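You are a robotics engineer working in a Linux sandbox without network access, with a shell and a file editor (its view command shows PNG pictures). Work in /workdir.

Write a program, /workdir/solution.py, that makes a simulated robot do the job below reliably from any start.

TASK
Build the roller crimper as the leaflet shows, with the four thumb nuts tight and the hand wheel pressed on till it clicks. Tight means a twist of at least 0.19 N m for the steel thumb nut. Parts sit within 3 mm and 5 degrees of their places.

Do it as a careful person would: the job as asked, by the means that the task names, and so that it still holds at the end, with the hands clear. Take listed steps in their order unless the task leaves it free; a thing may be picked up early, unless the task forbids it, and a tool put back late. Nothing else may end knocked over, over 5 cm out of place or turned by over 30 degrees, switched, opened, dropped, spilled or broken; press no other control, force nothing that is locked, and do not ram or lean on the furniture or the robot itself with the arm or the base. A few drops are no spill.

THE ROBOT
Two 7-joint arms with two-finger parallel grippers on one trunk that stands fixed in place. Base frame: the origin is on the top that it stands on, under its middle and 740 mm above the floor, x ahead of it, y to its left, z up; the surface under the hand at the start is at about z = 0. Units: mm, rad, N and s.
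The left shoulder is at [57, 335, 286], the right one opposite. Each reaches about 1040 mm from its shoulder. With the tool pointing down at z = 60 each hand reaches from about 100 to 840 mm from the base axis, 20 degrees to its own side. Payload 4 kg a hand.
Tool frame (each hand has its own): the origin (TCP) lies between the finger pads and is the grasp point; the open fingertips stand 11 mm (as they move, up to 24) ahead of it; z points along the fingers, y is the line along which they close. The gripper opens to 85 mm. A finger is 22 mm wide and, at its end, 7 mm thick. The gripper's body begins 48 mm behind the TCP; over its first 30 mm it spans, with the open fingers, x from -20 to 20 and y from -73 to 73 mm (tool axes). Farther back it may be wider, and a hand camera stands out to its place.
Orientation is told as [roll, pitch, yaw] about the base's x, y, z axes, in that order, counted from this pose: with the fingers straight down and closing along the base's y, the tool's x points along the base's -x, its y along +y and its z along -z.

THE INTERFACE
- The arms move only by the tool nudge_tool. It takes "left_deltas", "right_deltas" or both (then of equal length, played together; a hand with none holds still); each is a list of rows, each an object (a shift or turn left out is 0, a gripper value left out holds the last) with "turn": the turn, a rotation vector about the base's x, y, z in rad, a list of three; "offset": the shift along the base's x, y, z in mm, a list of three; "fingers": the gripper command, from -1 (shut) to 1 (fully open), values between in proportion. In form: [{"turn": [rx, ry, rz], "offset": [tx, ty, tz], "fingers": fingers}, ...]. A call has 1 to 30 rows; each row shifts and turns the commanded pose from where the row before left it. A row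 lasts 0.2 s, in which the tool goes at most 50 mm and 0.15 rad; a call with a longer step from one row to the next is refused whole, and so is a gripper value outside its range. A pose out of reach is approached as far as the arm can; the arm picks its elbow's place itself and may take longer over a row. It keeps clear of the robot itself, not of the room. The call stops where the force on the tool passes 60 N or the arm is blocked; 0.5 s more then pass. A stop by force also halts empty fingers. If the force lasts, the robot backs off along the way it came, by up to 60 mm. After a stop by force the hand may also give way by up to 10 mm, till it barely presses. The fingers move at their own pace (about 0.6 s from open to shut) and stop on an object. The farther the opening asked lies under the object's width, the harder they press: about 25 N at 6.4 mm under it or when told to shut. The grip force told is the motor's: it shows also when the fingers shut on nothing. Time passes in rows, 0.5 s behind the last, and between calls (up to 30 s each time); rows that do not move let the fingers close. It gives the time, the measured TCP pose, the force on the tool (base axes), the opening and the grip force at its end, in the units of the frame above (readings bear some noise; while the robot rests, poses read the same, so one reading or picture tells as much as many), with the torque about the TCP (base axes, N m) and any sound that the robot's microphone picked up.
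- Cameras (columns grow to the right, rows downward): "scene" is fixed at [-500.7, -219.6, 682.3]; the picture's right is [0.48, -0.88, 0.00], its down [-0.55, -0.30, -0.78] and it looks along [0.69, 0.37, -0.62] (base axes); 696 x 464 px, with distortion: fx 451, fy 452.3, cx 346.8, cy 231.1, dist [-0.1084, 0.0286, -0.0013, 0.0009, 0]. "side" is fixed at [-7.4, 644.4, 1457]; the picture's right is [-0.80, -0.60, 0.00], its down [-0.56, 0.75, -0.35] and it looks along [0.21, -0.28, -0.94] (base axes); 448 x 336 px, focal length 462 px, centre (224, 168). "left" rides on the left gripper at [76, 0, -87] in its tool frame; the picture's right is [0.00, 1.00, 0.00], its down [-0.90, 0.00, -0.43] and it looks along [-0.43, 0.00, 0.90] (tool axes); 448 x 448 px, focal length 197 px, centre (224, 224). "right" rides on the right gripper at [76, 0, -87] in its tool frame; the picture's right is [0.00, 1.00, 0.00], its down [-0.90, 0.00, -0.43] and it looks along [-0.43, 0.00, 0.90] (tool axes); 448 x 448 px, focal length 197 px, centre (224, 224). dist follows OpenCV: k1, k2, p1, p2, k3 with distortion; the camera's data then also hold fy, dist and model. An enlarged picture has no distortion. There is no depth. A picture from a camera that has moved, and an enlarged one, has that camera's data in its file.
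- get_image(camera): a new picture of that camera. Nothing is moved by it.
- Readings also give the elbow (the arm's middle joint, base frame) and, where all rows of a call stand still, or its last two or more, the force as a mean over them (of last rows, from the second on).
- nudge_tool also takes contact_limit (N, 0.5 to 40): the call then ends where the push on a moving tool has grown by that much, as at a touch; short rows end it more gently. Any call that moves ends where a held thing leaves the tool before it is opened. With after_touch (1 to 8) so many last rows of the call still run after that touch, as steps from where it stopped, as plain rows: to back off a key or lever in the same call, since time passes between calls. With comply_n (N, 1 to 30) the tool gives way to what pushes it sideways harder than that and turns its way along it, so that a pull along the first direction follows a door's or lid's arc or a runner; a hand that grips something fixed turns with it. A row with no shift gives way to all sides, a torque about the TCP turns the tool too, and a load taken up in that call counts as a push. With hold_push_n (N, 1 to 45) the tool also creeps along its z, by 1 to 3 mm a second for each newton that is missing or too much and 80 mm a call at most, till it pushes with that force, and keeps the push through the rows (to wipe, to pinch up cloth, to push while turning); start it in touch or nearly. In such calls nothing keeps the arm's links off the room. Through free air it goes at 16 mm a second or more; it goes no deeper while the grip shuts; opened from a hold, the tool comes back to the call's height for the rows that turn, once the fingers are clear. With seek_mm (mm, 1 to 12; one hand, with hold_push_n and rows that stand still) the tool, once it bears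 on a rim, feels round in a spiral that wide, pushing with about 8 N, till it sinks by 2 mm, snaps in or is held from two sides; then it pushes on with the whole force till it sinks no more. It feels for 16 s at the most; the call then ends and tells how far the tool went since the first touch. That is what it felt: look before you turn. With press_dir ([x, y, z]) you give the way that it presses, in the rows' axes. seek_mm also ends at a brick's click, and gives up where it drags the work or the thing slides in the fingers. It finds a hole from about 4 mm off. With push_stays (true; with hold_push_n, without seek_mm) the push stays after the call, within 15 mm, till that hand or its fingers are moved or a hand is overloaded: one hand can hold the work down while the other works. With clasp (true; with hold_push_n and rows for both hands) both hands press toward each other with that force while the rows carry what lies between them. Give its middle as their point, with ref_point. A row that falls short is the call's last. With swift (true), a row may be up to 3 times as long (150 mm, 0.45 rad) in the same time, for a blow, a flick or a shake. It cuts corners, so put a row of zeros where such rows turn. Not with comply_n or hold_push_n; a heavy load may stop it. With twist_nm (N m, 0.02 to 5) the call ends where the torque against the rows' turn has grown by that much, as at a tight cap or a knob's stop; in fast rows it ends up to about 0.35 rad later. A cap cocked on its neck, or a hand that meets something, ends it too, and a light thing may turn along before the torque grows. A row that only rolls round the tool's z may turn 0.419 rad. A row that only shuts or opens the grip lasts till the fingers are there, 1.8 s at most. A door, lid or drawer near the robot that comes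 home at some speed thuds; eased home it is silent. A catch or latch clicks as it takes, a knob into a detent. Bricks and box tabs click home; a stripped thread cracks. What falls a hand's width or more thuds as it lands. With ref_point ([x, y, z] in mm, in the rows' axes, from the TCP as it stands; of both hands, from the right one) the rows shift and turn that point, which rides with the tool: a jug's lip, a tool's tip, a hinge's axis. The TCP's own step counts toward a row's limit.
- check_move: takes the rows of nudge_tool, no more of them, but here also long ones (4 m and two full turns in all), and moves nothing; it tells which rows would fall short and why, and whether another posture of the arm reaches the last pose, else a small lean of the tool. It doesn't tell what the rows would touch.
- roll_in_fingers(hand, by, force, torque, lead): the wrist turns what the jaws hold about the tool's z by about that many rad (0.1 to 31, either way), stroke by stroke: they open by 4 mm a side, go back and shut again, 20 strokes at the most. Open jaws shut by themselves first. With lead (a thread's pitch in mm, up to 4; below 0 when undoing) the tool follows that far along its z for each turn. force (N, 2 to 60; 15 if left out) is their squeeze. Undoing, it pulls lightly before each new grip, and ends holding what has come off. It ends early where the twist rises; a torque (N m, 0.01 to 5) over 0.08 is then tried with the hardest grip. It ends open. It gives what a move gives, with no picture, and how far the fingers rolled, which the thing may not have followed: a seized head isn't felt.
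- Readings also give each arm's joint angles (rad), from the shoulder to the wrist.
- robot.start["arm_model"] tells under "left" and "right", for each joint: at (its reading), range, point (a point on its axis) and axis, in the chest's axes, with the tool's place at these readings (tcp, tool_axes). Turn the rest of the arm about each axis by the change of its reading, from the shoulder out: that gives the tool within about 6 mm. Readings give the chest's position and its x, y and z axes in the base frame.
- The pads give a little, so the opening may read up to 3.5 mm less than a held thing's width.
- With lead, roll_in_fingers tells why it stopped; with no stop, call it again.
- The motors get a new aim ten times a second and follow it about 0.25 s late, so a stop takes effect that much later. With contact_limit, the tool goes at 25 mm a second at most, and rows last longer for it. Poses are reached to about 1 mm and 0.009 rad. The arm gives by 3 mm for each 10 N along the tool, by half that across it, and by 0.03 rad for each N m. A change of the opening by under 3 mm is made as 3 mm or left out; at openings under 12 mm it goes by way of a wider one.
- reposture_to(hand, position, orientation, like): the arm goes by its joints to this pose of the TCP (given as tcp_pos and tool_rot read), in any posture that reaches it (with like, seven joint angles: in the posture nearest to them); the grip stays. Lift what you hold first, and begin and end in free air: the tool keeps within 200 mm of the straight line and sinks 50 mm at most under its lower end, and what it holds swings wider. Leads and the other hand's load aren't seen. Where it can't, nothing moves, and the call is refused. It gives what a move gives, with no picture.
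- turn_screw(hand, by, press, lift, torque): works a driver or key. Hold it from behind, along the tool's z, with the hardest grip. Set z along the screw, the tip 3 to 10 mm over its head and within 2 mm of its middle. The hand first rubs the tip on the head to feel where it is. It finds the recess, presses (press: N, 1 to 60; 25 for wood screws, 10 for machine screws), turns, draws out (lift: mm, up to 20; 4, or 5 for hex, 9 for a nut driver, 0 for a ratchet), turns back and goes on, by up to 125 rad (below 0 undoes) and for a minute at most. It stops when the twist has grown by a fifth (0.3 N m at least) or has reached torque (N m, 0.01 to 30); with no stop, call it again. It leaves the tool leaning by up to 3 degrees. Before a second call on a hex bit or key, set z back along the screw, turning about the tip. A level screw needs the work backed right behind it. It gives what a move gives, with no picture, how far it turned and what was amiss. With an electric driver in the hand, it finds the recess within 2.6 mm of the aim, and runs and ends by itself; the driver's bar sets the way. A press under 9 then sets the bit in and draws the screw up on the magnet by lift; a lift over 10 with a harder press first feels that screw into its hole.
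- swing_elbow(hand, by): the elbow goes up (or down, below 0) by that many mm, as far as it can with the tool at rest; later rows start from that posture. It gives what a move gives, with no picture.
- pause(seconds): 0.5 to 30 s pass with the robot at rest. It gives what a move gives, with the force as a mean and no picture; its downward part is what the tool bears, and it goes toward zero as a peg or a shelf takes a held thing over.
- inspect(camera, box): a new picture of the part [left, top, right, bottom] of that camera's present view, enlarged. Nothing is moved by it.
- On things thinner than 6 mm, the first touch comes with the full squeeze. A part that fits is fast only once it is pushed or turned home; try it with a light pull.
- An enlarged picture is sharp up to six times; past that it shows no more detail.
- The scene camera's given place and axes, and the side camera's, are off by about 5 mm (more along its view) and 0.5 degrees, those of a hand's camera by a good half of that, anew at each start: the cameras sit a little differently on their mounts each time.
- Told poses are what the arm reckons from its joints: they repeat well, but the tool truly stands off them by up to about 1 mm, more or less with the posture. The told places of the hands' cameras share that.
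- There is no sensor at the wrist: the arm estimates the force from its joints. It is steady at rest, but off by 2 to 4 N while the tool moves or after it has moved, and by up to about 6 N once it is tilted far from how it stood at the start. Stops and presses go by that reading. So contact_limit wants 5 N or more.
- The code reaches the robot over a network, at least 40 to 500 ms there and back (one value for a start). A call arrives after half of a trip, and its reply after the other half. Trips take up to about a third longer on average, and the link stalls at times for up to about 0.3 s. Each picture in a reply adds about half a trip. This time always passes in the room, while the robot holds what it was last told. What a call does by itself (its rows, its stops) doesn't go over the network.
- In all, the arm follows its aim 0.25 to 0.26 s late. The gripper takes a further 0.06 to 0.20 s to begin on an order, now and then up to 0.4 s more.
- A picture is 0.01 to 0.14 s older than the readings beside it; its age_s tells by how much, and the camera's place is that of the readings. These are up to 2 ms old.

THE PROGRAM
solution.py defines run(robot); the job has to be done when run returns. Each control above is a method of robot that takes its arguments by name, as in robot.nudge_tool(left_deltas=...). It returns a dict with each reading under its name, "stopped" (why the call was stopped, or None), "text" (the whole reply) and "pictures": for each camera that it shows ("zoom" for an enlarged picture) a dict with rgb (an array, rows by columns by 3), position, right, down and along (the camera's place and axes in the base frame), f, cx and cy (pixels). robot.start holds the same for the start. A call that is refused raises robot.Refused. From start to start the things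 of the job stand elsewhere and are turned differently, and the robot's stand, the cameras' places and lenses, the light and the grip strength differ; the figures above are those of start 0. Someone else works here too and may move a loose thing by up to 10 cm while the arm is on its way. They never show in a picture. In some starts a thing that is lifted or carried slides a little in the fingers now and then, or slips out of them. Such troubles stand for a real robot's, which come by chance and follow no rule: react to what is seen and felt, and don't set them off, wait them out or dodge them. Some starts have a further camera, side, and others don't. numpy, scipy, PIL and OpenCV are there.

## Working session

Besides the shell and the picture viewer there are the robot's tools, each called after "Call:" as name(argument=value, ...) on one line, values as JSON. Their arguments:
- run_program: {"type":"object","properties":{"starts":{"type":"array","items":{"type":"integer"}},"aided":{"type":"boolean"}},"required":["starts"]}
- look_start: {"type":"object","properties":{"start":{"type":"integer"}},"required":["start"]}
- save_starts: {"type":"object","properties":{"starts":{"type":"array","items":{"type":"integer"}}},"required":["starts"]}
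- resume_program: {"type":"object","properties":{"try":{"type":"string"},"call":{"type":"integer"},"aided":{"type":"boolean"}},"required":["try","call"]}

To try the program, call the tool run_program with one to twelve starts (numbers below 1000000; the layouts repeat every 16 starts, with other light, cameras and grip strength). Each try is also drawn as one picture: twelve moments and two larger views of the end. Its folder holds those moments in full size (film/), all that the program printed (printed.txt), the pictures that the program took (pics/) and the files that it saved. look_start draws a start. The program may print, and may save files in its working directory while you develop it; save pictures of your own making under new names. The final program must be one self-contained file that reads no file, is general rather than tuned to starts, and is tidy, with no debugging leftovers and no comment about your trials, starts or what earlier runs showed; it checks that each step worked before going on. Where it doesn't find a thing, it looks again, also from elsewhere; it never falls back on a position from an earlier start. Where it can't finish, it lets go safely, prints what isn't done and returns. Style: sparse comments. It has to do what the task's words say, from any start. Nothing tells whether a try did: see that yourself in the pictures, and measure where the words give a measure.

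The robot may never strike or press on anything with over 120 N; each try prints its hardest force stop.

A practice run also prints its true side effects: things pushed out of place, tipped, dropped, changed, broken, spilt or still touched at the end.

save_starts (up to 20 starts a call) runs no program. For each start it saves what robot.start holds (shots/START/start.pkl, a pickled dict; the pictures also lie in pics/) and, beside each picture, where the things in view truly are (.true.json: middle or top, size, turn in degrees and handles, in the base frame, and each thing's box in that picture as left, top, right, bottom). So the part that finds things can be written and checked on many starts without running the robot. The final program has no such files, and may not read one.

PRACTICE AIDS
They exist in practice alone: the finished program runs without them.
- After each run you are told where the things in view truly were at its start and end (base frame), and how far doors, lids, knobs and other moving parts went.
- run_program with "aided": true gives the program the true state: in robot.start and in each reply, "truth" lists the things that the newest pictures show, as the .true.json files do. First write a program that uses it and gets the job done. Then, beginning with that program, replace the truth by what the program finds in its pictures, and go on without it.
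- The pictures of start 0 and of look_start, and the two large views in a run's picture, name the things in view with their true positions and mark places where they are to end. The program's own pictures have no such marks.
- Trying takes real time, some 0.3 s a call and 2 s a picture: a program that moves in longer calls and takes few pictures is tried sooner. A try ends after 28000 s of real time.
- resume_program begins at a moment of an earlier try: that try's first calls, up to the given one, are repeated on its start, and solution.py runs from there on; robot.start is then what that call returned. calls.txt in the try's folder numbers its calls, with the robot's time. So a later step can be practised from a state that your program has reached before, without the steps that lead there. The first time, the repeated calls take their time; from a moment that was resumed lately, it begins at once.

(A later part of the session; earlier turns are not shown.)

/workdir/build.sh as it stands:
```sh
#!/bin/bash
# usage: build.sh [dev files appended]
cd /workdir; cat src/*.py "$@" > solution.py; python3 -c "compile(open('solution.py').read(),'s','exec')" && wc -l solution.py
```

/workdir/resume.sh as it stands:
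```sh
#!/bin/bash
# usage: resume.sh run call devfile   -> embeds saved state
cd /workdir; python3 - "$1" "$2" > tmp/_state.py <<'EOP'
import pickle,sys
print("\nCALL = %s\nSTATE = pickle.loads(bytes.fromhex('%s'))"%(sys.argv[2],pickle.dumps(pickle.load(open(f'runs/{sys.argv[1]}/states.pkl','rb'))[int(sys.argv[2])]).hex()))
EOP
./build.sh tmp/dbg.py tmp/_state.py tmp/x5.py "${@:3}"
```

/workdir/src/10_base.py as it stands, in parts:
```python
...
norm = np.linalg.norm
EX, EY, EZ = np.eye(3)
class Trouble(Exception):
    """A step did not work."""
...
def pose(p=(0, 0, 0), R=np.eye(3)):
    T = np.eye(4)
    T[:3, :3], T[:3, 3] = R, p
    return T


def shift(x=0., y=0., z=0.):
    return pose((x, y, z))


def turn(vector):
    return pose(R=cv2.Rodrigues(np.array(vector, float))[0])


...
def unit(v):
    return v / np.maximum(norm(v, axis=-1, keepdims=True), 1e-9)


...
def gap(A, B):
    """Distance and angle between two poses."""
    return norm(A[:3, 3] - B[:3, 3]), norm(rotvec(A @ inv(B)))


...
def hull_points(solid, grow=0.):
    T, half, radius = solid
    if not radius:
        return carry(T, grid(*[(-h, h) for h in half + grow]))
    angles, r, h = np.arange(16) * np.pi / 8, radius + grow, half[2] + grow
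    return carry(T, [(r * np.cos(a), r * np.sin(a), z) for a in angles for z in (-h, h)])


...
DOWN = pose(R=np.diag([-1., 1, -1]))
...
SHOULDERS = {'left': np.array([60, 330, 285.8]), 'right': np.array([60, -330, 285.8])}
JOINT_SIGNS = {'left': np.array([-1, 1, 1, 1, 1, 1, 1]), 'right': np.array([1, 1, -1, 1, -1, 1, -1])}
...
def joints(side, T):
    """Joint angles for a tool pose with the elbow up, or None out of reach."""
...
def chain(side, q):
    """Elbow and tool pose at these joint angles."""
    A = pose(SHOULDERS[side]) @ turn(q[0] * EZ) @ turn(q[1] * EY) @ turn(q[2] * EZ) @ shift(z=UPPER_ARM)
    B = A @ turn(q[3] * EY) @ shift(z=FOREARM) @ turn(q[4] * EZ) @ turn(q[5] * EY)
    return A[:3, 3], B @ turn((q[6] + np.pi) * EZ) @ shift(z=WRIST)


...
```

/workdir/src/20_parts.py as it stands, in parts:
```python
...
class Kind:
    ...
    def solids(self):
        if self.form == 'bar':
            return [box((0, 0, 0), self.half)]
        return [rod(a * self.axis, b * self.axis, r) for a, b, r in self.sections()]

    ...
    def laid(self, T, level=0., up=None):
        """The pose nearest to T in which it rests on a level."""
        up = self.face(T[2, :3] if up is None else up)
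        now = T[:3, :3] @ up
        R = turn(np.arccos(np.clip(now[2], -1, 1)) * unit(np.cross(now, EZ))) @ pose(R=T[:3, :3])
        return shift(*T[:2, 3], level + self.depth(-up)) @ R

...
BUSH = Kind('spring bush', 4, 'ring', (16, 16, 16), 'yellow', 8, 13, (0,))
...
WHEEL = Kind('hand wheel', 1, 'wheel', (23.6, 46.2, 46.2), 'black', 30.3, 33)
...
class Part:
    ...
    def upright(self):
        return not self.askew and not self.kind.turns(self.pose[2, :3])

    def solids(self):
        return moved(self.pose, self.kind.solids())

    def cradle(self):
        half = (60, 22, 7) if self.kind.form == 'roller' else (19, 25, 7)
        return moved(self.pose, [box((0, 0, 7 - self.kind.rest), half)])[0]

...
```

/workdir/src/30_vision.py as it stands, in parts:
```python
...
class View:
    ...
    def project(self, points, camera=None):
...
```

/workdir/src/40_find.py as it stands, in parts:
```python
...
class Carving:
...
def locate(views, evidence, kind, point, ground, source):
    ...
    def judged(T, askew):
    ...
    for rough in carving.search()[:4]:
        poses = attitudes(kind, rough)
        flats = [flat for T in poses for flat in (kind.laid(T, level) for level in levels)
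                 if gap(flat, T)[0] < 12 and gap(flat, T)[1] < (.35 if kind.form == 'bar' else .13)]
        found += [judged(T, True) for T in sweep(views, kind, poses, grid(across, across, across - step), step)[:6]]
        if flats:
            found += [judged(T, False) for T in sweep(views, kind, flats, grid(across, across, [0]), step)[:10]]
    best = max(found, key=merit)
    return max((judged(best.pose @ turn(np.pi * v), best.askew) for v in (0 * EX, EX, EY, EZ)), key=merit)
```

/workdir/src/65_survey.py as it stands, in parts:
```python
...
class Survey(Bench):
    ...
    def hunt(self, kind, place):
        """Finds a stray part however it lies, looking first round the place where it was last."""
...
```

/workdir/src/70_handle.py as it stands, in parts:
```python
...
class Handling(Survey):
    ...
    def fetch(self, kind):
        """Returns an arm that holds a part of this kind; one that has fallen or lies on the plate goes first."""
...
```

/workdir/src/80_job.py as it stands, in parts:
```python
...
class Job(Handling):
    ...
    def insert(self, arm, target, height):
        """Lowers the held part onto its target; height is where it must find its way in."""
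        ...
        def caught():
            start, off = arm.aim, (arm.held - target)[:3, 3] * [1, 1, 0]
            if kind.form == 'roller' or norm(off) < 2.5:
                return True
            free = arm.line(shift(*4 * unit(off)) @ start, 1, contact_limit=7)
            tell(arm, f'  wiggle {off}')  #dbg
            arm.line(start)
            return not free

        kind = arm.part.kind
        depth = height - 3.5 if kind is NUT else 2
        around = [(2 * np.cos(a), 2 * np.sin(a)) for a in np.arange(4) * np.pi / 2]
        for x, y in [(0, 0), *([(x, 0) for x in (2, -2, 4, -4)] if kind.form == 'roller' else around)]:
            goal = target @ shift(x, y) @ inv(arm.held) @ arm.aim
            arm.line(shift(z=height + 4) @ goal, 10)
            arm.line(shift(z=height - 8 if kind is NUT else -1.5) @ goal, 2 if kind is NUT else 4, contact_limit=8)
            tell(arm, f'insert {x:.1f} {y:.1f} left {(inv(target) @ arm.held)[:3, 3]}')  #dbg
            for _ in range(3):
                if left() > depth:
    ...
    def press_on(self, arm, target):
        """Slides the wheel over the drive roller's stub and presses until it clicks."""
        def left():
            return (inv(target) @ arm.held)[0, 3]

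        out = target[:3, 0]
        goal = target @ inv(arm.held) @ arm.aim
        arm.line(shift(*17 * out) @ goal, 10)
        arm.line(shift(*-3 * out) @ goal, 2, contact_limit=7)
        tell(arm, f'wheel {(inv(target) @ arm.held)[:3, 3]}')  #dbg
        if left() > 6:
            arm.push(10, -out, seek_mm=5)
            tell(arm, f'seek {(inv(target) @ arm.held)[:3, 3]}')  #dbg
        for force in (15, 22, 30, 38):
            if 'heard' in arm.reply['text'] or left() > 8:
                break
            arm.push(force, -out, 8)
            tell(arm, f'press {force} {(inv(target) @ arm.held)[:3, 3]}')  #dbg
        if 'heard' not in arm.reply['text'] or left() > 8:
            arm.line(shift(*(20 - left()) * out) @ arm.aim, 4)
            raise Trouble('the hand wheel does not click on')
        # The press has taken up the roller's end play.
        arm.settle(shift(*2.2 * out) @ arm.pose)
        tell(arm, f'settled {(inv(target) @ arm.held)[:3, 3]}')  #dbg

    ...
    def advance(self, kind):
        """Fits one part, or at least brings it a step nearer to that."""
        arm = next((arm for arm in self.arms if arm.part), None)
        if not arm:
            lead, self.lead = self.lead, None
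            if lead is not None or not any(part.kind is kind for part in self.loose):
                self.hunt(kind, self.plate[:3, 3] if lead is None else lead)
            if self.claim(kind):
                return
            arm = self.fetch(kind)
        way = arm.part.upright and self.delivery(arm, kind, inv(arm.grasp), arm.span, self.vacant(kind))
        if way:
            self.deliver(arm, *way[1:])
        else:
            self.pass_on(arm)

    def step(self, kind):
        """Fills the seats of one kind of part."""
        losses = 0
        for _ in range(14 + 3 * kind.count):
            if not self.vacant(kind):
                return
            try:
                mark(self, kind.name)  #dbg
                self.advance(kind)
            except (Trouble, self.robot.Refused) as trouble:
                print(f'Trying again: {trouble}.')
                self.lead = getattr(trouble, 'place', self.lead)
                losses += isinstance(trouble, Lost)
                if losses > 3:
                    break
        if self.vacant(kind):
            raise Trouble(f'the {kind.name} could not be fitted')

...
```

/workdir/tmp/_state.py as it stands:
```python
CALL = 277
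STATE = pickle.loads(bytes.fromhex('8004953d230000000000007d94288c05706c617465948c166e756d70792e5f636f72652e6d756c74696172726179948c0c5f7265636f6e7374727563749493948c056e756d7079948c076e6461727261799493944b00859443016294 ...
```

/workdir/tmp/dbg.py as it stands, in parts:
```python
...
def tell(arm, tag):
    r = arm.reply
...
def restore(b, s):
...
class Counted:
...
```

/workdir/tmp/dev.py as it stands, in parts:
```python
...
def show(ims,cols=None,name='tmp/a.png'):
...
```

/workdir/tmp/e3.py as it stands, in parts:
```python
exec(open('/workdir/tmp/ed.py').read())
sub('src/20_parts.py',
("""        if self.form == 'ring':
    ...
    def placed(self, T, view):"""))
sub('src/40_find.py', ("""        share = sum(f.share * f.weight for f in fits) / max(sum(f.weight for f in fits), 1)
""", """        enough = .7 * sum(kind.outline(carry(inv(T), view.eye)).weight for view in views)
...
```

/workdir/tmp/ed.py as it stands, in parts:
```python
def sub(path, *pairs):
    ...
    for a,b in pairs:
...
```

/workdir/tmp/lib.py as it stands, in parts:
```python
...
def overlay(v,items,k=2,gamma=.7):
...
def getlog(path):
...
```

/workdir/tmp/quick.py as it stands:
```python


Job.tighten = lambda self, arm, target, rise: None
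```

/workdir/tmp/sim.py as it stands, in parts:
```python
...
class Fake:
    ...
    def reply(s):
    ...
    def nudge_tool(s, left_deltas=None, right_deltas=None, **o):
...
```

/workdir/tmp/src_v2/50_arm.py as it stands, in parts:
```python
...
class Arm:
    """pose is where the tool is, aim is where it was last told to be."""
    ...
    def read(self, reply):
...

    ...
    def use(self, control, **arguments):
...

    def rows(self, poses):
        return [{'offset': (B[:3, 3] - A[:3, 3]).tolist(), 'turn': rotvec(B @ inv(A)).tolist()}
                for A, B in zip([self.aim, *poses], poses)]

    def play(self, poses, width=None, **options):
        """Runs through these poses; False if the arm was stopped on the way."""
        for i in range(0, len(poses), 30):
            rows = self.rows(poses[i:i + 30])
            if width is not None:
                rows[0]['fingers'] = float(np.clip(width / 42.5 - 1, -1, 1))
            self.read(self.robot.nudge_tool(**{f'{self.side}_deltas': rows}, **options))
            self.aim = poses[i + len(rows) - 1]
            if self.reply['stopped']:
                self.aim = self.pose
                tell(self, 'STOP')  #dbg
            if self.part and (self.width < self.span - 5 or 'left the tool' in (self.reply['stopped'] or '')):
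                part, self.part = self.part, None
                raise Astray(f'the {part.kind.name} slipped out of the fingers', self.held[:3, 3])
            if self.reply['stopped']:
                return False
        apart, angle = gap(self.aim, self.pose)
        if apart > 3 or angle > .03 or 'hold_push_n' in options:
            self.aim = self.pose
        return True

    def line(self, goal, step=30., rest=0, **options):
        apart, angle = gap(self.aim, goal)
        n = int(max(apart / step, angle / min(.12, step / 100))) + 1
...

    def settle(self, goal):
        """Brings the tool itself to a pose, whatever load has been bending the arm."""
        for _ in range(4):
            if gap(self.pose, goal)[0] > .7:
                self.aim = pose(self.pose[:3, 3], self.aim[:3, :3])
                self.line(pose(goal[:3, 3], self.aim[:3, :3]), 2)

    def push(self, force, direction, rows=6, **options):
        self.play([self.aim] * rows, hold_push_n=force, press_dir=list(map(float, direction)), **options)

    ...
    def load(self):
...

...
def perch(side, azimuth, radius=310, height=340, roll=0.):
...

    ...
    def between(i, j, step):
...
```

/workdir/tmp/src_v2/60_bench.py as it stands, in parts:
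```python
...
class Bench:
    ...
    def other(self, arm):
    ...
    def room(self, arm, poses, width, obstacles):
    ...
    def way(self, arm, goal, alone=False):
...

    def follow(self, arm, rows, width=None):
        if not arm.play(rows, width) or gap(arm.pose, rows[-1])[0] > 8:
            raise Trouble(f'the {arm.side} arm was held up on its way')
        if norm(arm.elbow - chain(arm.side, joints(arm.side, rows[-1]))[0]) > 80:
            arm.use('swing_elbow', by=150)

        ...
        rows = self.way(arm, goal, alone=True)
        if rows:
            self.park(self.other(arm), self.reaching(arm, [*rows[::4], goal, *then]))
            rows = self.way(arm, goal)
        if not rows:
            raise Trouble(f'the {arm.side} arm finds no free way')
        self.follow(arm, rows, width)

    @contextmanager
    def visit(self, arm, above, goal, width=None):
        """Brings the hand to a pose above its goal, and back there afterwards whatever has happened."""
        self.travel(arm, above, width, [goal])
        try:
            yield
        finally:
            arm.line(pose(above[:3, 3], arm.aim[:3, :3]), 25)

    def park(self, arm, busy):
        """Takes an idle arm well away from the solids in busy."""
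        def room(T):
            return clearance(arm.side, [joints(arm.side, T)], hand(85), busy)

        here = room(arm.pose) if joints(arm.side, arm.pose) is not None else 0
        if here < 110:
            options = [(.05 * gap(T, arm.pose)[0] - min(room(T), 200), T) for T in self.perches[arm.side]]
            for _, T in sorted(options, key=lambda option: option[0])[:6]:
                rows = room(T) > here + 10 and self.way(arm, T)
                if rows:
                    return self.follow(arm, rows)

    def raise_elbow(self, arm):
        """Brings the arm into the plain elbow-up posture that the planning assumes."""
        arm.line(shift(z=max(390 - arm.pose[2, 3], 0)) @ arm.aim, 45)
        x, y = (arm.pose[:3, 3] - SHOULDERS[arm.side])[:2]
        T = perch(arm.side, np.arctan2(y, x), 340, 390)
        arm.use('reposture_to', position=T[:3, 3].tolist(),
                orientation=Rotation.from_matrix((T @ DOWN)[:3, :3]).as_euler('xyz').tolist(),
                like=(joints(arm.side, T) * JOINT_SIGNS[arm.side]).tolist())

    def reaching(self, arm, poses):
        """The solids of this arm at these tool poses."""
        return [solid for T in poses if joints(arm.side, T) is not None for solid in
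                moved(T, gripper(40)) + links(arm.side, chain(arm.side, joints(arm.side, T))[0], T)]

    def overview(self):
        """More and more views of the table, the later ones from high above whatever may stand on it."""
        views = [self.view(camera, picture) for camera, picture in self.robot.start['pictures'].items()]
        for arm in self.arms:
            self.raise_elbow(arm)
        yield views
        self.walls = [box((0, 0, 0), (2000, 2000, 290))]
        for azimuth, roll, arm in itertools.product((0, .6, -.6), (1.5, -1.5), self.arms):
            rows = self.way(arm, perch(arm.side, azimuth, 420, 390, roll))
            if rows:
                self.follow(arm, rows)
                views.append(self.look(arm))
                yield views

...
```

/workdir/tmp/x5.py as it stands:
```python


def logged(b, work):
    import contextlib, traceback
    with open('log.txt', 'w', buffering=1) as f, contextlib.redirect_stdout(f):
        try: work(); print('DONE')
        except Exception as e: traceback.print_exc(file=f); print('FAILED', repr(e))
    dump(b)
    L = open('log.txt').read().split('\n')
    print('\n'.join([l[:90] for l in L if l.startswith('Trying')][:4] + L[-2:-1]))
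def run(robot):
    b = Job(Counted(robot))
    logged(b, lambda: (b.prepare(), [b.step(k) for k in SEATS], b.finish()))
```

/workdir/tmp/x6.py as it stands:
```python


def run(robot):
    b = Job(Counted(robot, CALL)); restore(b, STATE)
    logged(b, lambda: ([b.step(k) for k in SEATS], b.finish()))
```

```bash
cd /workdir && sed -n 252,284p runs/029_start8/calls.txt | cut -c1-260; sed -n 183,330p runs/029_start8/log.txt | grep -v "^##" | cut -c1-200 | head -90
```

```text
252 587.9 s nudge_tool
253 589.4 s nudge_tool
254 589.6 s inspect
255 601.4 s nudge_tool
256 609.3 s nudge_tool
257 616.8 s nudge_tool
258 628.1 s nudge_tool
259 630.3 s swing_elbow
260 630.6 s inspect
261 631.9 s nudge_tool
262 635.0 s nudge_tool
263 636.1 s nudge_tool
264 637.1 s nudge_tool
265 638.6 s nudge_tool
266 642.5 s nudge_tool
267 644.6 s swing_elbow
268 645.7 s nudge_tool
269 645.9 s inspect
270 646.4 s inspect
271 647.5 s nudge_tool
272 650.0 s nudge_tool
273 651.2 s nudge_tool
274 652.5 s nudge_tool
275 652.8 s inspect
276 662.2 s nudge_tool
277 666.9 s nudge_tool
278 671.6 s nudge_tool
279 676.3 s nudge_tool
280 681.4 s nudge_tool
281 686.3 s nudge_tool
282 691.7 s nudge_tool
283 699.5 s nudge_tool
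284 700.9 s swing_elbow
   overview 66 [[104.0, -535.0]]
   wide 67 [  99.9  -534.52    5.  ] 0.91
Trying again: the right arm was held up on its way.
plan spring bush right [ -65. -371.    8.] 4.14 0.6 38.0 lift True [-2. -6. 21.]
Trying again: the right arm was held up on its way.
plan spring bush right [ -65. -371.    8.] 4.23 0.6 38.0 lift True [-4.  4. 21.]
Trying again: the right arm was held up on its way.
plan spring bush right [ -65. -371.    8.] 5.46 0.4 38.0 lift True [-9. -3. 22.]
Trying again: the right arm was held up on its way.
plan spring bush right [ -65. -371.    8.] 7.87 0.6 38.0 lift True [-4. -4. 21.]
Trying again: the right arm was held up on its way.
plan spring bush right [ -65. -371.    8.] 8.14 0.6 38.0 lift True [-2. -6. 21.]
Trying again: the right arm was held up on its way.
plan spring bush right [ -65. -371.    8.] 8.23 0.6 38.0 lift True [-4.  4. 21.]
   fitted 68 0.81 0.99 [-0.22  1.18  0.  ]
   shut 767.9 err [-0.8 -0.8 -0.2] [ 0.  3. -3.] z 29.1 F [-0.3  0.2 -1.2] w 16.0  
   in hand 69 0.63 [-0.59  1.27  0.1 ] [ -9.1  -18.56  -0.  ]
   slid 70 0.78 [ 1.97 -1.6  -1.91] [ 6.14 23.98  0.32]
   plate 71 0.98 [1.   0.16] [2.2]
   insert 0.0 0.0 left [-0.17 -0.11 -0.49] 783.7 err [ 0.3 -0.2  1. ] [-4. -3.  3.] z 122.6 F [ 1.3 -1.6  2.3] w 15.2  
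   confirm 72 0.74 [ 0.53  0.85 -0.02] [ 1.45 -0.14  0.  ]
   overview 73 [[98.0, -535.0]]
   overview 74 [[98.0, -535.0], [324.0, 174.0], [279.0, 120.0], [184.0, 204.0], [181.0, 178.0]]
   wide 75 [278.94 119.23   9.  ] 0.63
   wide 76 [278.94 119.23   9.  ] 0.57
   wide 77 [278.34 116.56  13.  ] 0.4
   examine 78 0.28 [0.3  0.23] [281.93 104.75   7.51] [ 1. -0. -0.] 
   examine 79 0.28 [0.3  0.23] [281.93 104.75   7.51] [ 1. -0. -0.] 
   examine 80 0.28 [0.3  0.23] [281.93 104.75   7.51] [ 1. -0. -0.] 
   wide 81 [191.75 121.3   75.  ] -0.27
   wide 82 [193.72 111.05  87.  ] -0.32
   wide 83 [324.32 175.24   7.  ] -0.07
   wide 84 [324.32 175.24   7.  ] 0.19
   wide 85 [324.32 175.24   7.  ] 0.79
   examine 86 0.18 [ 0.26 -0.04] [323.35 202.67   9.1 ] [-1.  0. -0.] 
   examine 87 0.18 [ 0.26 -0.04] [323.35 202.67   9.1 ] [-1.  0. -0.] 
   examine 88 0.18 [ 0.26 -0.04] [323.35 202.67   9.1 ] [-1.  0. -0.] 
   overview 89 [[98.0, -535.0], [184.0, 204.0], [323.0, 176.0]]
   wide 90 [323.36 176.88   7.  ] 0.21
   wide 91 [323.36 176.88   7.  ] 0.26
   wide 92 [323.36 176.88   7.  ] 0.31
   examine 93 0.23 [0.29 0.06] [321.48 178.26   8.58] [1. 0. 0.] 
   examine 94 0.23 [0.29 0.06] [321.48 178.26   8.58] [1. 0. 0.] 
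   examine 95 0.23 [0.29 0.06] [321.48 178.26   8.58] [1. 0. 0.] 
   wide 96 [183.41 204.49   7.  ] 0.9
   wide 97 [183.1  206.35   5.  ] 0.86
   wide 98 [182.79 208.22   3.  ] 0.56
   examine 99 0.05 [0.29 0.1 ] [186.67 254.19  62.4 ] [ 0.85 -0.03  0.53] askew
   examine 100 0.05 [0.29 0.1 ] [186.67 254.19  62.4 ] [ 0.85 -0.03  0.53] askew
   examine 101 0.05 [0.29 0.1 ] [186.67 254.19  62.4 ] [ 0.85 -0.03  0.53] askew
   overview 102 [[98.0, -535.0], [180.0, 179.0], [179.0, 204.0]]
   wide 103 [182.48 130.47  45.  ] -0.18
   wide 104 [179.63 182.94   5.  ] -0.23
   wide 105 [179.63 182.94   5.  ] 0.19
   examine 106 0.01 [ 0.37 -0.26] [135.98 164.01 149.43] [0.83 0.03 0.55] askew
   examine 107 0.01 [ 0.37 -0.26] [135.98 164.01 149.43] [0.83 0.03 0.55] askew
   examine 108 0.01 [ 0.37 -0.26] [135.98 164.01 149.43] [0.83 0.03 0.55] askew
   wide 109 [178.47 208.54   5.  ] -0.09
   wide 110 [178.47 208.54   5.  ] 0.07
   wide 111 [178.47 208.54   5.  ] 0.36
   examine 112 0.03 [0.29 0.06] [186.97 257.26  69.02] [-0.9  -0.09 -0.42] askew
   examine 113 0.03 [0.29 0.06] [186.97 257.26  69.02] [-0.9  -0.09 -0.42] askew
   examine 114 0.03 [0.29 0.06] [186.97 257.26  69.02] [-0.9  -0.09 -0.42] askew
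   wide 115 [  98.63 -532.84    9.  ] 0.84
   wide 116 [  98.63 -532.84    9.  ] 1.83
   wide 117 [  98.63 -532.84    9.  ] 2.76
   examine 118 0.84 [0.82 0.92] [  98.36 -534.5     7.69] [-0.  0.  1.] 
   examine 119 0.84 [0.82 0.92] [  98.36 -534.5     7.69] [-0.  0.  1.] 
   examine 120 0.84 [0.82 0.92] [  98.36 -534.5     7.69] [-0.  0.  1.] 
plan spring bush right [  98. -534.    8.] 4.04 0.6 38.0 lift True [ 6.  2. 21.]
   fitted 121 0.83 1.0 [0.73 0.48 0.  ]
   shut 1000.5 err [0.8 0.7 0.3] [5. 5. 5.] z 29.2 F [-1.5 -2.4  0.5] w 16.0  
   STOP 1008.8 err [0. 0. 0.] [ 0. -0. -0.] z 174.9 F [ 1.7 -1.6 -0.6] w 0.0 stopped in row 25 (right hand): the held thing left the tool; the commanded pose is now the measured one ['heard: thud']
Trying again: the spring bush slipped out of the fingers.
   overview 122 [[227.0, -376.0]]
   wide 123 [ 227.76 -374.83    9.  ] 0.99
   wide 124 [ 227.76 -374.83    9.  ] 1.89
   wide 125 [ 229.21 -373.25   11.  ] 2.86
   examine 126 0.69 [0.66 0.99] [ 228.93 -372.46    7.12] [ 1.   -0.02 -0.01] askew
   examine 127 0.69 [0.66 0.99] [ 228.93 -372.46    7.12] [ 1.   -0.02 -0.01] askew
   examine 128 0.69 [0.66 0.99] [ 228.93 -372.46    7.12] [ 1.   -0.02 -0.01] askew
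plan spring bush left [ 229. -372.    7.] 7.16 0.2 38.0 lift False [23. -2.  0.]
   fitted 129 0.93 [] [-0.57 -0.19  0.55]
   shut 1049.7 err [0.3 0.1 0.7] [ 0. -1.  1.] z 31.4 F [-1.4 -1.3  0.2] w 16.0  
pass on [328.85  81.     8.  ] [ 0.98 -0.21  0.  ]
   STOP 1061.8 err [0. 0. 0.] [ 0. -0. -0.] z 32.1 F [-3.3 -0.1 -0.1] w 16.0 stopped in row 9 (left hand): the force on the tool changed by as much as was asked; the commanded pose now li 
   set down 0.4 1061.8 err [0. 0. 0.] [ 0. -0. -0.] z 32.1 F [-3.3 -0.1 -0.1] w 16.0 stopped in row 9 (left hand): the force on the tool changed by as much as was asked; the commanded pose now li 
Trying again: the spring bush needs a new look.
   overview 130 [[329.0, 82.0], [329.0, 197.0]]
   wide 131 [329.24  81.95   9.  ] 0.99
```

```bash
cd /workdir && cat > tmp/x9.py <<'E'


def run(robot):
    b = Job(Counted(robot, CALL)); restore(b, STATE)
    def follow(arm, rows, width=None):
        print('q now', arm.q, 'model', joints(arm.side, arm.pose), len(rows))
        for i in range(0, len(rows), 30):
            print('CHECK', robot.check_move(**{arm.side + '_deltas': arm.rows(rows[i:i + 30])})['text'][:900])
            for j in range(i, min(i + 30, len(rows)), 6):
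                arm.play(rows[j:j + 6], width)
                print(j, np.round(gap(arm.pose, rows[min(j + 5, len(rows) - 1)]), 2), arm.pose[:3, 3], 'q', arm.q, 'model', joints(arm.side, rows[min(j + 5, len(rows) - 1)]), [l for l in arm.reply['text'].split('\n') if not l.startswith(('left', 'right', 'chest', 'time'))])
        raise KeyError
    b.follow = follow
    try: b.fetch(BUSH)
    except KeyError: pass
E
./resume.sh 029_start8 254 tmp/x9.py
```

```text
2135 solution.py
```

Call:
resume_program(try="029_start8", call=254)

```text
start 8: the program ran to its end; ended at 605 s after 5 calls; force stops 0; side effects: none; picture: runs/030_start8/film.png
truly, at the start (base frame, mm): lower bearing block middle [82.0, -123.0, 13.0], turned -118.0 degrees; lower bearing block middle [340.0, -191.0, 13.0], turned 153.0 degrees; plain roller middle [209.0, 98.0, 23.0], turned -83.0 degrees; double bearing block middle [156.0, -601.0, 15.0], turned -85.0 degrees; double bearing block middle [318.0, -322.0, 15.0], turned -133.0 degrees; drive roller middle [261.0, 190.0, 23.0], turned -93.0 degrees; bearing cap middle [428.0, -576.0, 14.0], turned -82.0 degrees; bearing cap middle [326.0, -508.0, 14.0], turned 31.0 degrees; spring bush middle [388.0, -345.0, 8.0], turned -14.0 degrees; spring bush middle [97.0, -534.0, 8.0], turned -24.0 degrees; spring bush middle [-66.0, -371.0, 8.0], turned -91.0 degrees; spring bush middle [358.0, -427.0, 8.0], turned 16.0 degrees; feed table middle [224.0, 258.0, 20.0], turned -179.0 degrees; depth stop middle [201.0, 392.0, 26.0], turned -178.0 degrees; steel thumb nut middle [160.0, -421.0, 7.0], turned -138.0 degrees; steel thumb nut middle [96.0, -247.0, 7.0], turned -127.0 degrees
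truly, at the end (base frame, mm): lower bearing block middle [219.0, 22.0, 23.0], turned -90.0 degrees; lower bearing block middle [218.0, -222.0, 23.0], turned -90.0 degrees; plain roller middle [218.0, -99.0, 35.0], turned 0.0 degrees; double bearing block middle [218.0, -222.0, 51.0], turned -90.0 degrees; double bearing block middle [218.0, 22.0, 51.0], turned -90.0 degrees; drive roller middle [218.0, -109.0, 65.0], turned 180.0 degrees; bearing cap middle [217.0, -222.0, 80.0], turned 90.0 degrees; bearing cap middle [218.0, 22.0, 80.0], turned 90.0 degrees; spring bush middle [388.0, -345.0, 8.0], turned -14.0 degrees; spring bush middle [97.0, -534.0, 8.0], turned -24.0 degrees; spring bush middle [-66.0, -371.0, 8.0], turned -91.0 degrees; spring bush middle [243.0, 23.0, 102.0], turned -55.0 degrees; feed table middle [224.0, 258.0, 20.0], turned -179.0 degrees; depth stop middle [201.0, 392.0, 26.0], turned -178.0 degrees; steel thumb nut middle [160.0, -421.0, 7.0], turned -138.0 degrees; steel thumb nut middle [96.0, -247.0, 7.0], turned -127.0 degrees
plan spring bush right [  98. -536.    8.] 1.74 0.2 38.0 lift True [ 0. -2. 21.]
q now [-1.69 -0.48  2.53  1.75  0.28  1.1  -0.3 ] model [1.09 0.42 0.   1.76 0.   1.05 0.04] 24
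CHECK right hand would fall short: row 19, 20, 21, 22, 23 (row 19: joint 1 at its end (1 is at the shoulder); short by 9.0 mm and 0.035 rad; another posture of the arm reaches the last pose)
0 [0.81 0.  ] [ 376.7 -168.5  194.5] q [-2.11 -0.38  2.31  1.91  0.31  1.04 -0.39] model [0.47 0.28 0.   1.92 0.01 0.98 0.01] []
6 [0.86 0.  ] [ 368.4 -371.9  202.3] q [-2.44 -0.28  2.04  2.05  0.3   0.98 -0.43] model [-0.13  0.15  0.    2.08  0.    0.92 -0.01] []
12 [0.39 0.01] [ 252.8 -521.3  150.2] q [-3.05 -0.49  1.89  2.17  0.51  0.98 -0.73] model [-0.77  0.23  0.    2.19 -0.01  0.82 -0.03] []
18 [130.93   0.48] [ 228.6 -535.2  143.2] q [-3.06 -0.78  1.56  2.18  0.76  1.21 -1.08] model [-1.37  0.32  0.    2.3  -0.02  0.73 -0.04] []
```

```bash
cd /workdir && cat > tmp/t14.py <<'E'
exec(open('/workdir/tmp/lib.py').read())
run=sys.argv[1]; L=getlog('runs/'+run); S=pickle.load(open(f'runs/{run}/states.pkl','rb')); s=S[max(S)]; ims=[]
for i in map(int,sys.argv[2:]):
    v=L[i]['v']; k=600/v.size[0]; im=overlay(v,[],k,.85)
    for c in s['cradles'].values():
        cv2.polylines(im,[cv2.convexHull((v.project(hull_points(c))*k).astype(np.int32))],True,(255,0,255),1)
    ims.append(im)
show(ims,2)
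E
python3 tmp/t14.py 029_start8 74 83 96 75
```

```text
(no output)
```

View /workdir/tmp/a.png

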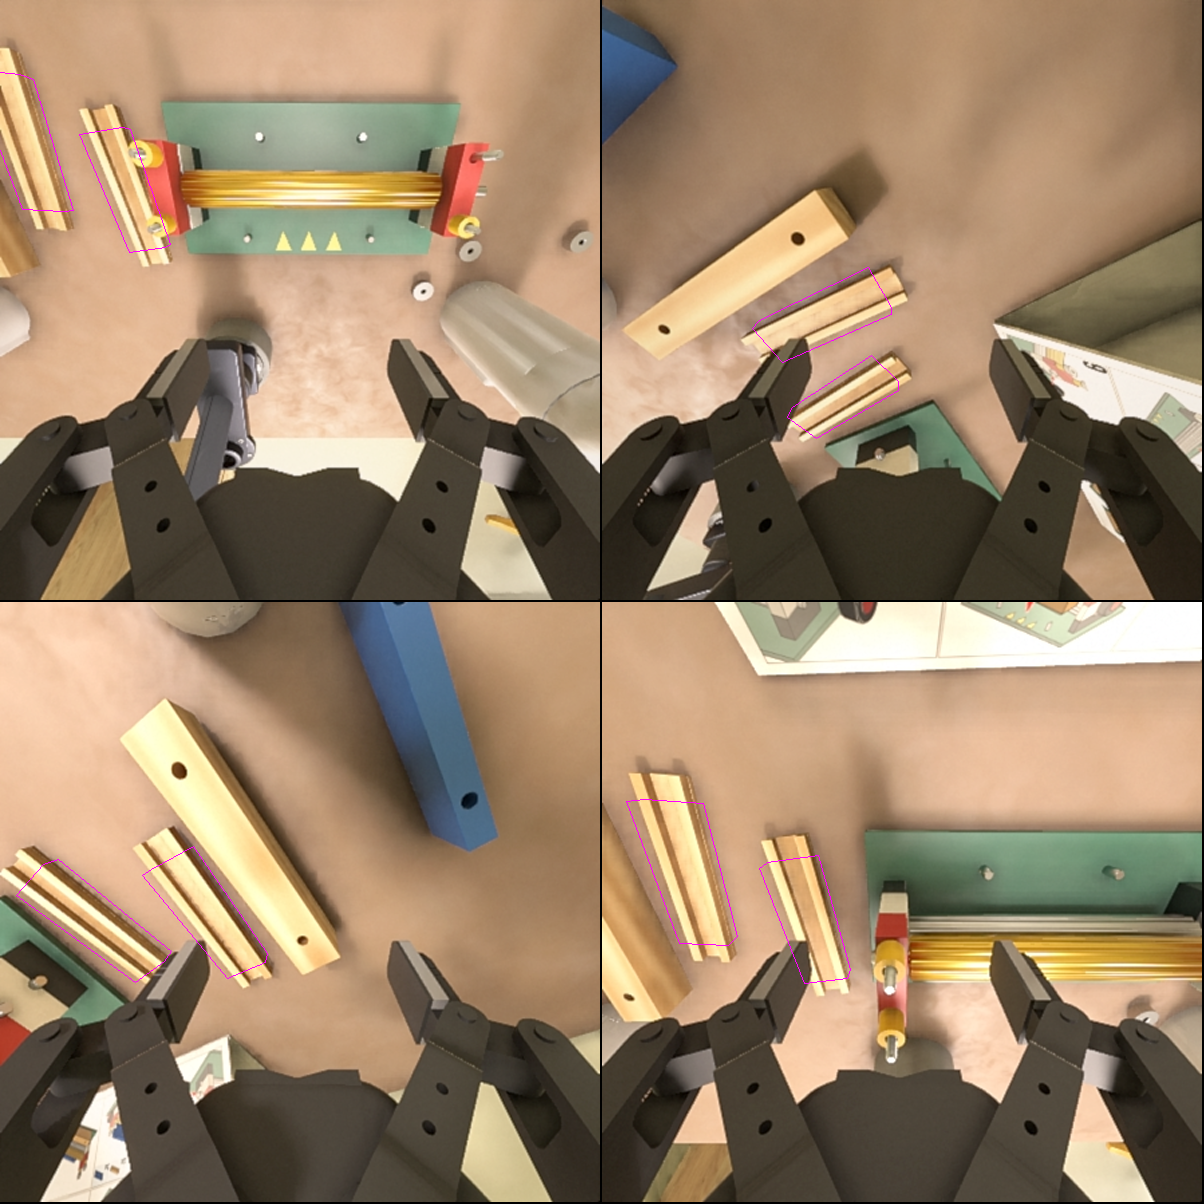

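```bash
cd /workdir && python3 - <<'E'
import sys; sys.path.insert(0,'tmp')
from ed import *
sub('src/20_parts.py', ("half = (60, 22, 7) if", "half = (82, 21, 7) if"))
sub('src/50_arm.py', ("""    def rows(self, poses):
""", """    def reposture(self, T):
        \"\"\"Goes to a pose in the plain elbow-up posture that the planning assumes.\"\"\"
        self.use('reposture_to', position=T[:3, 3].tolist(),
                 orientation=Rotation.from_matrix((T @ DOWN)[:3, :3]).as_euler('xyz').tolist(),
                 like=(joints(self.side, T) * JOINT_SIGNS[self.side]).tolist())

    def rows(self, poses):
"""), ("""            if self.reply['stopped']:
                return False
        apart, angle = gap(self.aim, self.pose)
        if apart > 3 or angle > .03 or 'hold_push_n' in options:
            self.aim = self.pose
        return True
""", """            apart, angle = gap(self.aim, self.pose)
            if apart > 3 or angle > .03 or 'hold_push_n' in options:
                self.aim = self.pose
            if self.reply['stopped'] or apart > 8:
                return False
        return True
"""), ("False if the arm was stopped on the way.", "False if the arm was stopped or fell short."))
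between('src/60_bench.py', "    def follow(self", "    @contextmanager", '''    def unwind(self, arm):
        """Undoes a twist between the shoulder's first and third joints, with the upper arm upright."""
        spots = [T for T in self.perches[arm.side] if joints(arm.side, T)[1] < .1
                 and self.room(arm, [T], 85, self.other(arm).solids()) > 60]
        for T in sorted(spots, key=lambda T: gap(T, arm.pose)[0]):
            rows = self.way(arm, T)
            if rows and arm.play(rows):
                print('unwind', arm.side, arm.q)  #dbg
                return arm.reposture(T)

    def go(self, arm, goal, width=None):
        if abs(arm.q[2]) > 1:
            self.unwind(arm)
        rows = self.way(arm, goal)
        if not rows:
            raise Trouble(f'the {arm.side} arm finds no free way')
        if not arm.play(rows, width):
            print('held up', arm.q, joints(arm.side, goal), arm.pose[:3, 3], goal[:3, 3])  #dbg
            raise Trouble(f'the {arm.side} arm was held up on its way')
        if norm(arm.elbow - chain(arm.side, joints(arm.side, goal))[0]) > 80:
            arm.use('swing_elbow', by=150)

    def travel(self, arm, goal, width=None, then=()):
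        """Goes to a pose by a free way; the other arm makes room for that and for the poses in then."""
        rows = self.way(arm, goal, alone=True) or []
        self.park(self.other(arm), self.reaching(arm, [arm.pose, *rows[::4], goal, *then]))
        self.go(arm, goal, width)

''')
between('src/60_bench.py', "                rows = room(T) > here + 10", "    def reaching(", '''                if room(T) > here + 10 and self.way(arm, T):
                    return self.go(arm, T)

''')
sub('src/60_bench.py', ("""            self.raise_elbow(arm)
""", """            arm.line(shift(z=max(390 - arm.pose[2, 3], 0)) @ arm.aim, 45)
            x, y = (arm.pose[:3, 3] - SHOULDERS[arm.side])[:2]
            arm.reposture(perch(arm.side, np.arctan2(y, x), 340, 390))
"""), ("""            rows = self.way(arm, perch(arm.side, azimuth, 420, 390, roll))
            if rows:
                self.follow(arm, rows)
""", """            T = perch(arm.side, azimuth, 420, 390, roll)
            if self.way(arm, T):
                self.go(arm, T)
"""))
sub('src/80_job.py', ("""            lead, self.lead = self.lead, None
            if lead is not None or not any(part.kind is kind for part in self.loose):
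                self.hunt(kind, self.plate[:3, 3] if lead is None else lead)
""", """            if self.lead is not None or not any(part.kind is kind for part in self.loose):
                self.hunt(kind, self.plate[:3, 3] if self.lead is None else self.lead)
                self.lead = None
"""), ("self.lead = getattr(trouble, 'place', self.lead)", "self.lead = None if isinstance(trouble, Lost) else getattr(trouble, 'place', self.lead)"))
sub('src/40_find.py', ("""    return max((judged(best.pose @ turn(np.pi * v), best.askew) for v in (0 * EX, EX, EY, EZ)), key=merit)
""", """    best = max([best] + [judged(kind.laid(best.pose, level), False) for level in levels], key=merit)
    return max((judged(best.pose @ turn(np.pi * v), best.askew) for v in (0 * EX, EX, EY, EZ)), key=merit)
"""))
E
cat > tmp/x9.py <<'E'


def _settle(self, goal):
    out = unit((goal - self.pose)[:3, 3]); p0 = self.pose[:3, 3].copy()
    print('out', out)
    for i in range(8):
        r = self.robot.nudge_tool(**{self.side + '_deltas': [{'offset': list(1.5 * out)}, {}, {}]}); self.read(r)
        print(i, 'moved', round((self.pose[:3, 3] - p0) @ out, 2), 'F', self.force, self.reply[self.side + '_ft_torque'], self.width, r['stopped'])
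        if (self.pose[:3, 3] - p0) @ out > 3: break
    self.aim = self.pose
Arm.settle = _settle
def run(robot):
    b = Job(Counted(robot, CALL)); restore(b, STATE)
    logged(b, lambda: b.step(WHEEL))
    print(''.join(l[:200] for l in open('log.txt').readlines()[-16:]))
E
grep "^## hand wheel" runs/029_start7/log.txt; ./resume.sh 029_start7 $(grep "^## hand wheel" runs/029_start7/log.txt | head -1 | awk '{print $5}') tmp/x9.py
```

```text
## hand wheel call 325 t 651.2
2146 solution.py
```

Call:
resume_program(try="029_start7", call=325)

```text
start 7: the program ran to its end; ended at 720 s after 35 calls; force stops 0; side effects: none; picture: runs/031_start7/film.png
truly, at the start (base frame, mm): lower bearing block middle [219.0, 0.0, 13.0], turned -171.0 degrees; lower bearing block middle [132.0, 245.0, 13.0], turned 138.0 degrees; plain roller middle [309.0, 393.0, 23.0], turned -90.0 degrees; double bearing block middle [440.0, 149.0, 15.0], turned 151.0 degrees; double bearing block middle [4.0, -113.0, 15.0], turned -152.0 degrees; drive roller middle [366.0, 460.0, 23.0], turned -93.0 degrees; bearing cap middle [174.0, -328.0, 14.0], turned -142.0 degrees; bearing cap middle [227.0, -96.0, 14.0], turned -19.0 degrees; spring bush middle [531.0, -59.0, 8.0], turned 161.0 degrees; spring bush middle [434.0, 346.0, 8.0], turned -32.0 degrees; spring bush middle [372.0, -72.0, 8.0], turned 175.0 degrees; spring bush middle [475.0, -80.0, 8.0], turned -10.0 degrees; feed table middle [343.0, 540.0, 20.0], turned -13.0 degrees; depth stop middle [336.0, 650.0, 26.0], turned -148.0 degrees; steel thumb nut middle [438.0, 73.0, 7.0], turned 95.0 degrees; steel thumb nut middle [234.0, -370.0, 7.0], turned 69.0 degrees
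truly, at the end (base frame, mm): lower bearing block middle [318.0, 78.0, 23.0], turned -90.0 degrees; lower bearing block middle [318.0, 323.0, 23.0], turned 90.0 degrees; plain roller middle [318.0, 200.0, 35.0], turned 180.0 degrees; double bearing block middle [318.0, 78.0, 51.0], turned 90.0 degrees; double bearing block middle [318.0, 323.0, 51.0], turned -90.0 degrees; drive roller middle [318.0, 193.0, 65.0], turned 180.0 degrees; bearing cap middle [318.0, 323.0, 80.0], turned -90.0 degrees; bearing cap middle [318.0, 78.0, 80.0], turned 90.0 degrees; spring bush middle [343.0, 322.0, 102.0], turned -41.0 degrees; spring bush middle [343.0, 78.0, 102.0], turned -176.0 degrees; spring bush middle [293.0, 78.0, 102.0], turned -21.0 degrees; feed table middle [343.0, 540.0, 20.0], turned -13.0 degrees; depth stop middle [336.0, 650.0, 26.0], turned -148.0 degrees; steel thumb nut middle [343.0, 78.0, 123.0], turned 104.0 degrees; steel thumb nut middle [343.0, 322.0, 123.0], turned -179.0 degrees; steel thumb nut middle [293.0, 322.0, 123.0], turned 166.0 degrees
DONE
   slid 4 0.53 [-2.98 -0.15 -4.65] [  0.07 -39.62 -10.53]
   plate 5 0.52 [-0.   -0.65] [-3.4]
   wheel [-0.52 -0.25  0.08] 702.2 err [-0.5 -2.1  0.5] [-7.  5.  1.] z 79.1 F [ 0.9 -5.1  0.2] w 46.1  
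   press 15 [-0.97  0.27  0.78] 704.4 err [0. 0. 0.] [-0. -0. -0.] z 79.8 F [  0.3 -14.9  -2.3] w 46.1  
   press 22 [-1.98  0.69  1.68] 706.6 err [0. 0. 0.] [-0.  0. -0.] z 80.7 F [ -0.4 -21.7  -2.6] w 46.1  ['heard: snap']
out [-0.01 -1.   -0.  ]
0 moved 0.01 F [  0.9 -19.4  -3.8] [-0.16, 0.05, 0.09] 46.1 None
1 moved 0.01 F [  0.9 -17.6  -3. ] [-0.17, 0.1, 0.11] 46.1 None
2 moved 0.0 F [  0.5 -14.4  -3.1] [-0.23, 0.04, 0.12] 46.1 None
3 moved 0.0 F [  0.6 -12.4  -3.4] [-0.25, 0.08, 0.11] 45.7 None
4 moved 0.0 F [ 0.3 -9.2 -3. ] [-0.3, 0.06, 0.11] 45.7 None
5 moved 0.0 F [ 1.1 -6.8 -2.6] [-0.33, 0.01, 0.06] 45.7 None
6 moved 0.0 F [ 0.5 -5.3 -2.1] [-0.33, 0.02, 0.08] 45.7 None
7 moved 0.1 F [ 1.3 -2.1 -0.9] [-0.34, 0.01, 0.06] 45.7 None
   settled [-2.09  0.04  0.08] 716.3 err [0. 0. 0.] [ 0. -0. -0.] z 79.1 F [ 1.3 -2.1 -0.9] w 45.7  
DONE
```

```bash
cd /workdir && python3 - <<'E'
import sys; sys.path.insert(0,'tmp')
from ed import *
between('src/50_arm.py', "    def settle(self", "    def push(", '''    def nudge(self, offset):
        """Shifts the aim; gives how far the tool itself went that way."""
        start = self.pose
        self.line(shift(*offset) @ self.aim, 2)
        return (self.pose - start)[:3, 3] @ unit(offset)

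''')
sub('src/80_job.py', ("""        # The press has taken up the roller's end play.
        arm.settle(shift(*2.2 * out) @ arm.pose)
""", """        # The press has bent the arm and taken up the roller's end play; both are undone.
        back = arm.nudge(8 * out)
        for _ in range(12):
            if back < 1.8:
                back += arm.nudge(1.5 * out)
"""))
between('src/80_job.py', "            start, off = arm.aim", "        kind = arm.part.kind\n        depth", '''            off = (arm.held - target)[:3, 3] * [1, 1, 0]
            if kind.form == 'roller' or norm(off) < 2.5:
                return True
            play = arm.nudge(7 * unit(off))
            tell(arm, f'  wiggle {off} {play}')  #dbg
            arm.nudge(-7 * unit(off))
            return play < 3

''')
E
cat > tmp/x9.py <<'E'


def run(robot):
    b = Job(Counted(robot, CALL)); restore(b, STATE)
    logged(b, lambda: b.step(WHEEL))
    print(''.join(l[:200] for l in open('log.txt').readlines()[-6:]))
E
./resume.sh 029_start7 325 tmp/x9.py
```

```text
2139 solution.py
```

Call:
resume_program(try="029_start7", call=325)

```text
start 7: the program ran to its end; ended at 715 s after 33 calls; force stops 0; side effects: none; picture: runs/032_start7/film.png
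truly, at the start (base frame, mm): lower bearing block middle [219.0, 0.0, 13.0], turned -171.0 degrees; lower bearing block middle [132.0, 245.0, 13.0], turned 138.0 degrees; plain roller middle [309.0, 393.0, 23.0], turned -90.0 degrees; double bearing block middle [440.0, 149.0, 15.0], turned 151.0 degrees; double bearing block middle [4.0, -113.0, 15.0], turned -152.0 degrees; drive roller middle [366.0, 460.0, 23.0], turned -93.0 degrees; bearing cap middle [174.0, -328.0, 14.0], turned -142.0 degrees; bearing cap middle [227.0, -96.0, 14.0], turned -19.0 degrees; spring bush middle [531.0, -59.0, 8.0], turned 161.0 degrees; spring bush middle [434.0, 346.0, 8.0], turned -32.0 degrees; spring bush middle [372.0, -72.0, 8.0], turned 175.0 degrees; spring bush middle [475.0, -80.0, 8.0], turned -10.0 degrees; feed table middle [343.0, 540.0, 20.0], turned -13.0 degrees; depth stop middle [336.0, 650.0, 26.0], turned -148.0 degrees; steel thumb nut middle [438.0, 73.0, 7.0], turned 95.0 degrees; steel thumb nut middle [234.0, -370.0, 7.0], turned 69.0 degrees
truly, at the end (base frame, mm): lower bearing block middle [318.0, 78.0, 23.0], turned -90.0 degrees; lower bearing block middle [318.0, 323.0, 23.0], turned 90.0 degrees; plain roller middle [318.0, 200.0, 35.0], turned 180.0 degrees; double bearing block middle [318.0, 78.0, 51.0], turned 90.0 degrees; double bearing block middle [318.0, 323.0, 51.0], turned -90.0 degrees; drive roller middle [318.0, 191.0, 65.0], turned 180.0 degrees; bearing cap middle [318.0, 323.0, 80.0], turned -90.0 degrees; bearing cap middle [317.0, 78.0, 80.0], turned 90.0 degrees; spring bush middle [293.0, 322.0, 102.0], turned -127.0 degrees; spring bush middle [343.0, 322.0, 102.0], turned -41.0 degrees; spring bush middle [343.0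, 78.0, 102.0], turned -177.0 degrees; spring bush middle [293.0, 78.0, 102.0], turned -21.0 degrees; feed table middle [343.0, 540.0, 20.0], turned -13.0 degrees; depth stop middle [336.0, 650.0, 26.0], turned -148.0 degrees; steel thumb nut middle [343.0, 78.0, 123.0], turned 104.0 degrees; steel thumb nut middle [343.0, 322.0, 123.0], turned -179.0 degrees
DONE
   plate 5 0.52 [-0.   -0.81] [-3.64]
   wheel [-1.07 -0.17  0.02] 702.2 err [-0.3 -2.   0.8] [-5. -2. -2.] z 78.7 F [ 0.2 -5.2 -0.3] w 45.7  
   press 15 [-1.42 -0.43  0.31] 704.5 err [0. 0. 0.] [-0. -0.  0.] z 79.0 F [ -0.1 -14.8  -1.9] w 45.7  
   press 22 [-2.53 -0.42  1.2 ] 706.7 err [0. 0. 0.] [ 0. -0. -0.] z 79.9 F [ -0.6 -21.5  -2.3] w 46.1  ['heard: snap']
   settled [-0.28 -0.04  0.03] 712.2 err [0.4 0.8 0. ] [4. 2. 2.] z 78.7 F [-0.5  1.3 -0.1] w 46.1  
DONE
```

```bash
cd /workdir && python3 - <<'E'
import sys; sys.path.insert(0,'tmp')
from ed import *
sub('src/80_job.py', ("back = arm.nudge(8 * out)", "back = arm.nudge(max(arm.force @ out / 2.5, 1.5) * out)"))
E
./resume.sh 029_start8 254 tmp/x6.py tmp/quick.py
```

```text
2141 solution.py
```

Call:
resume_program(try="029_start8", call=254)

```text
start 8: the program ran to its end; ended at 1098 s after 214 calls; force stops 0; side effects: none; picture: runs/033_start8/film.png
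truly, at the start (base frame, mm): lower bearing block middle [82.0, -123.0, 13.0], turned -118.0 degrees; lower bearing block middle [340.0, -191.0, 13.0], turned 153.0 degrees; plain roller middle [209.0, 98.0, 23.0], turned -83.0 degrees; double bearing block middle [156.0, -601.0, 15.0], turned -85.0 degrees; double bearing block middle [318.0, -322.0, 15.0], turned -133.0 degrees; drive roller middle [261.0, 190.0, 23.0], turned -93.0 degrees; bearing cap middle [428.0, -576.0, 14.0], turned -82.0 degrees; bearing cap middle [326.0, -508.0, 14.0], turned 31.0 degrees; spring bush middle [388.0, -345.0, 8.0], turned -14.0 degrees; spring bush middle [97.0, -534.0, 8.0], turned -24.0 degrees; spring bush middle [-66.0, -371.0, 8.0], turned -91.0 degrees; spring bush middle [358.0, -427.0, 8.0], turned 16.0 degrees; feed table middle [224.0, 258.0, 20.0], turned -179.0 degrees; depth stop middle [201.0, 392.0, 26.0], turned -178.0 degrees; steel thumb nut middle [160.0, -421.0, 7.0], turned -138.0 degrees; steel thumb nut middle [96.0, -247.0, 7.0], turned -127.0 degrees
truly, at the end (base frame, mm): lower bearing block middle [219.0, 23.0, 23.0], turned -90.0 degrees; lower bearing block middle [218.0, -222.0, 23.0], turned -90.0 degrees; plain roller middle [218.0, -99.0, 35.0], turned 0.0 degrees; double bearing block middle [217.0, -222.0, 51.0], turned -90.0 degrees; double bearing block middle [219.0, 23.0, 51.0], turned -90.0 degrees; drive roller middle [218.0, -110.0, 65.0], turned 180.0 degrees; bearing cap middle [217.0, -222.0, 80.0], turned 90.0 degrees; bearing cap middle [218.0, 23.0, 80.0], turned 90.0 degrees; spring bush middle [243.0, -222.0, 102.0], turned 114.0 degrees; spring bush middle [193.0, 22.0, 102.0], turned 156.0 degrees; spring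 bush middle [193.0, -222.0, 102.0], turned 79.0 degrees; spring bush middle [243.0, 22.0, 102.0], turned -55.0 degrees; feed table middle [164.0, -100.0, 30.0], turned -90.0 degrees; depth stop middle [263.0, -100.0, 36.0], turned 90.0 degrees; steel thumb nut middle [243.0, -222.0, 123.0], turned 152.0 degrees; steel thumb nut middle [243.0, 22.0, 123.0], turned 124.0 degrees
Trying again: the depth stop slipped out of the fingers.
DONE
```

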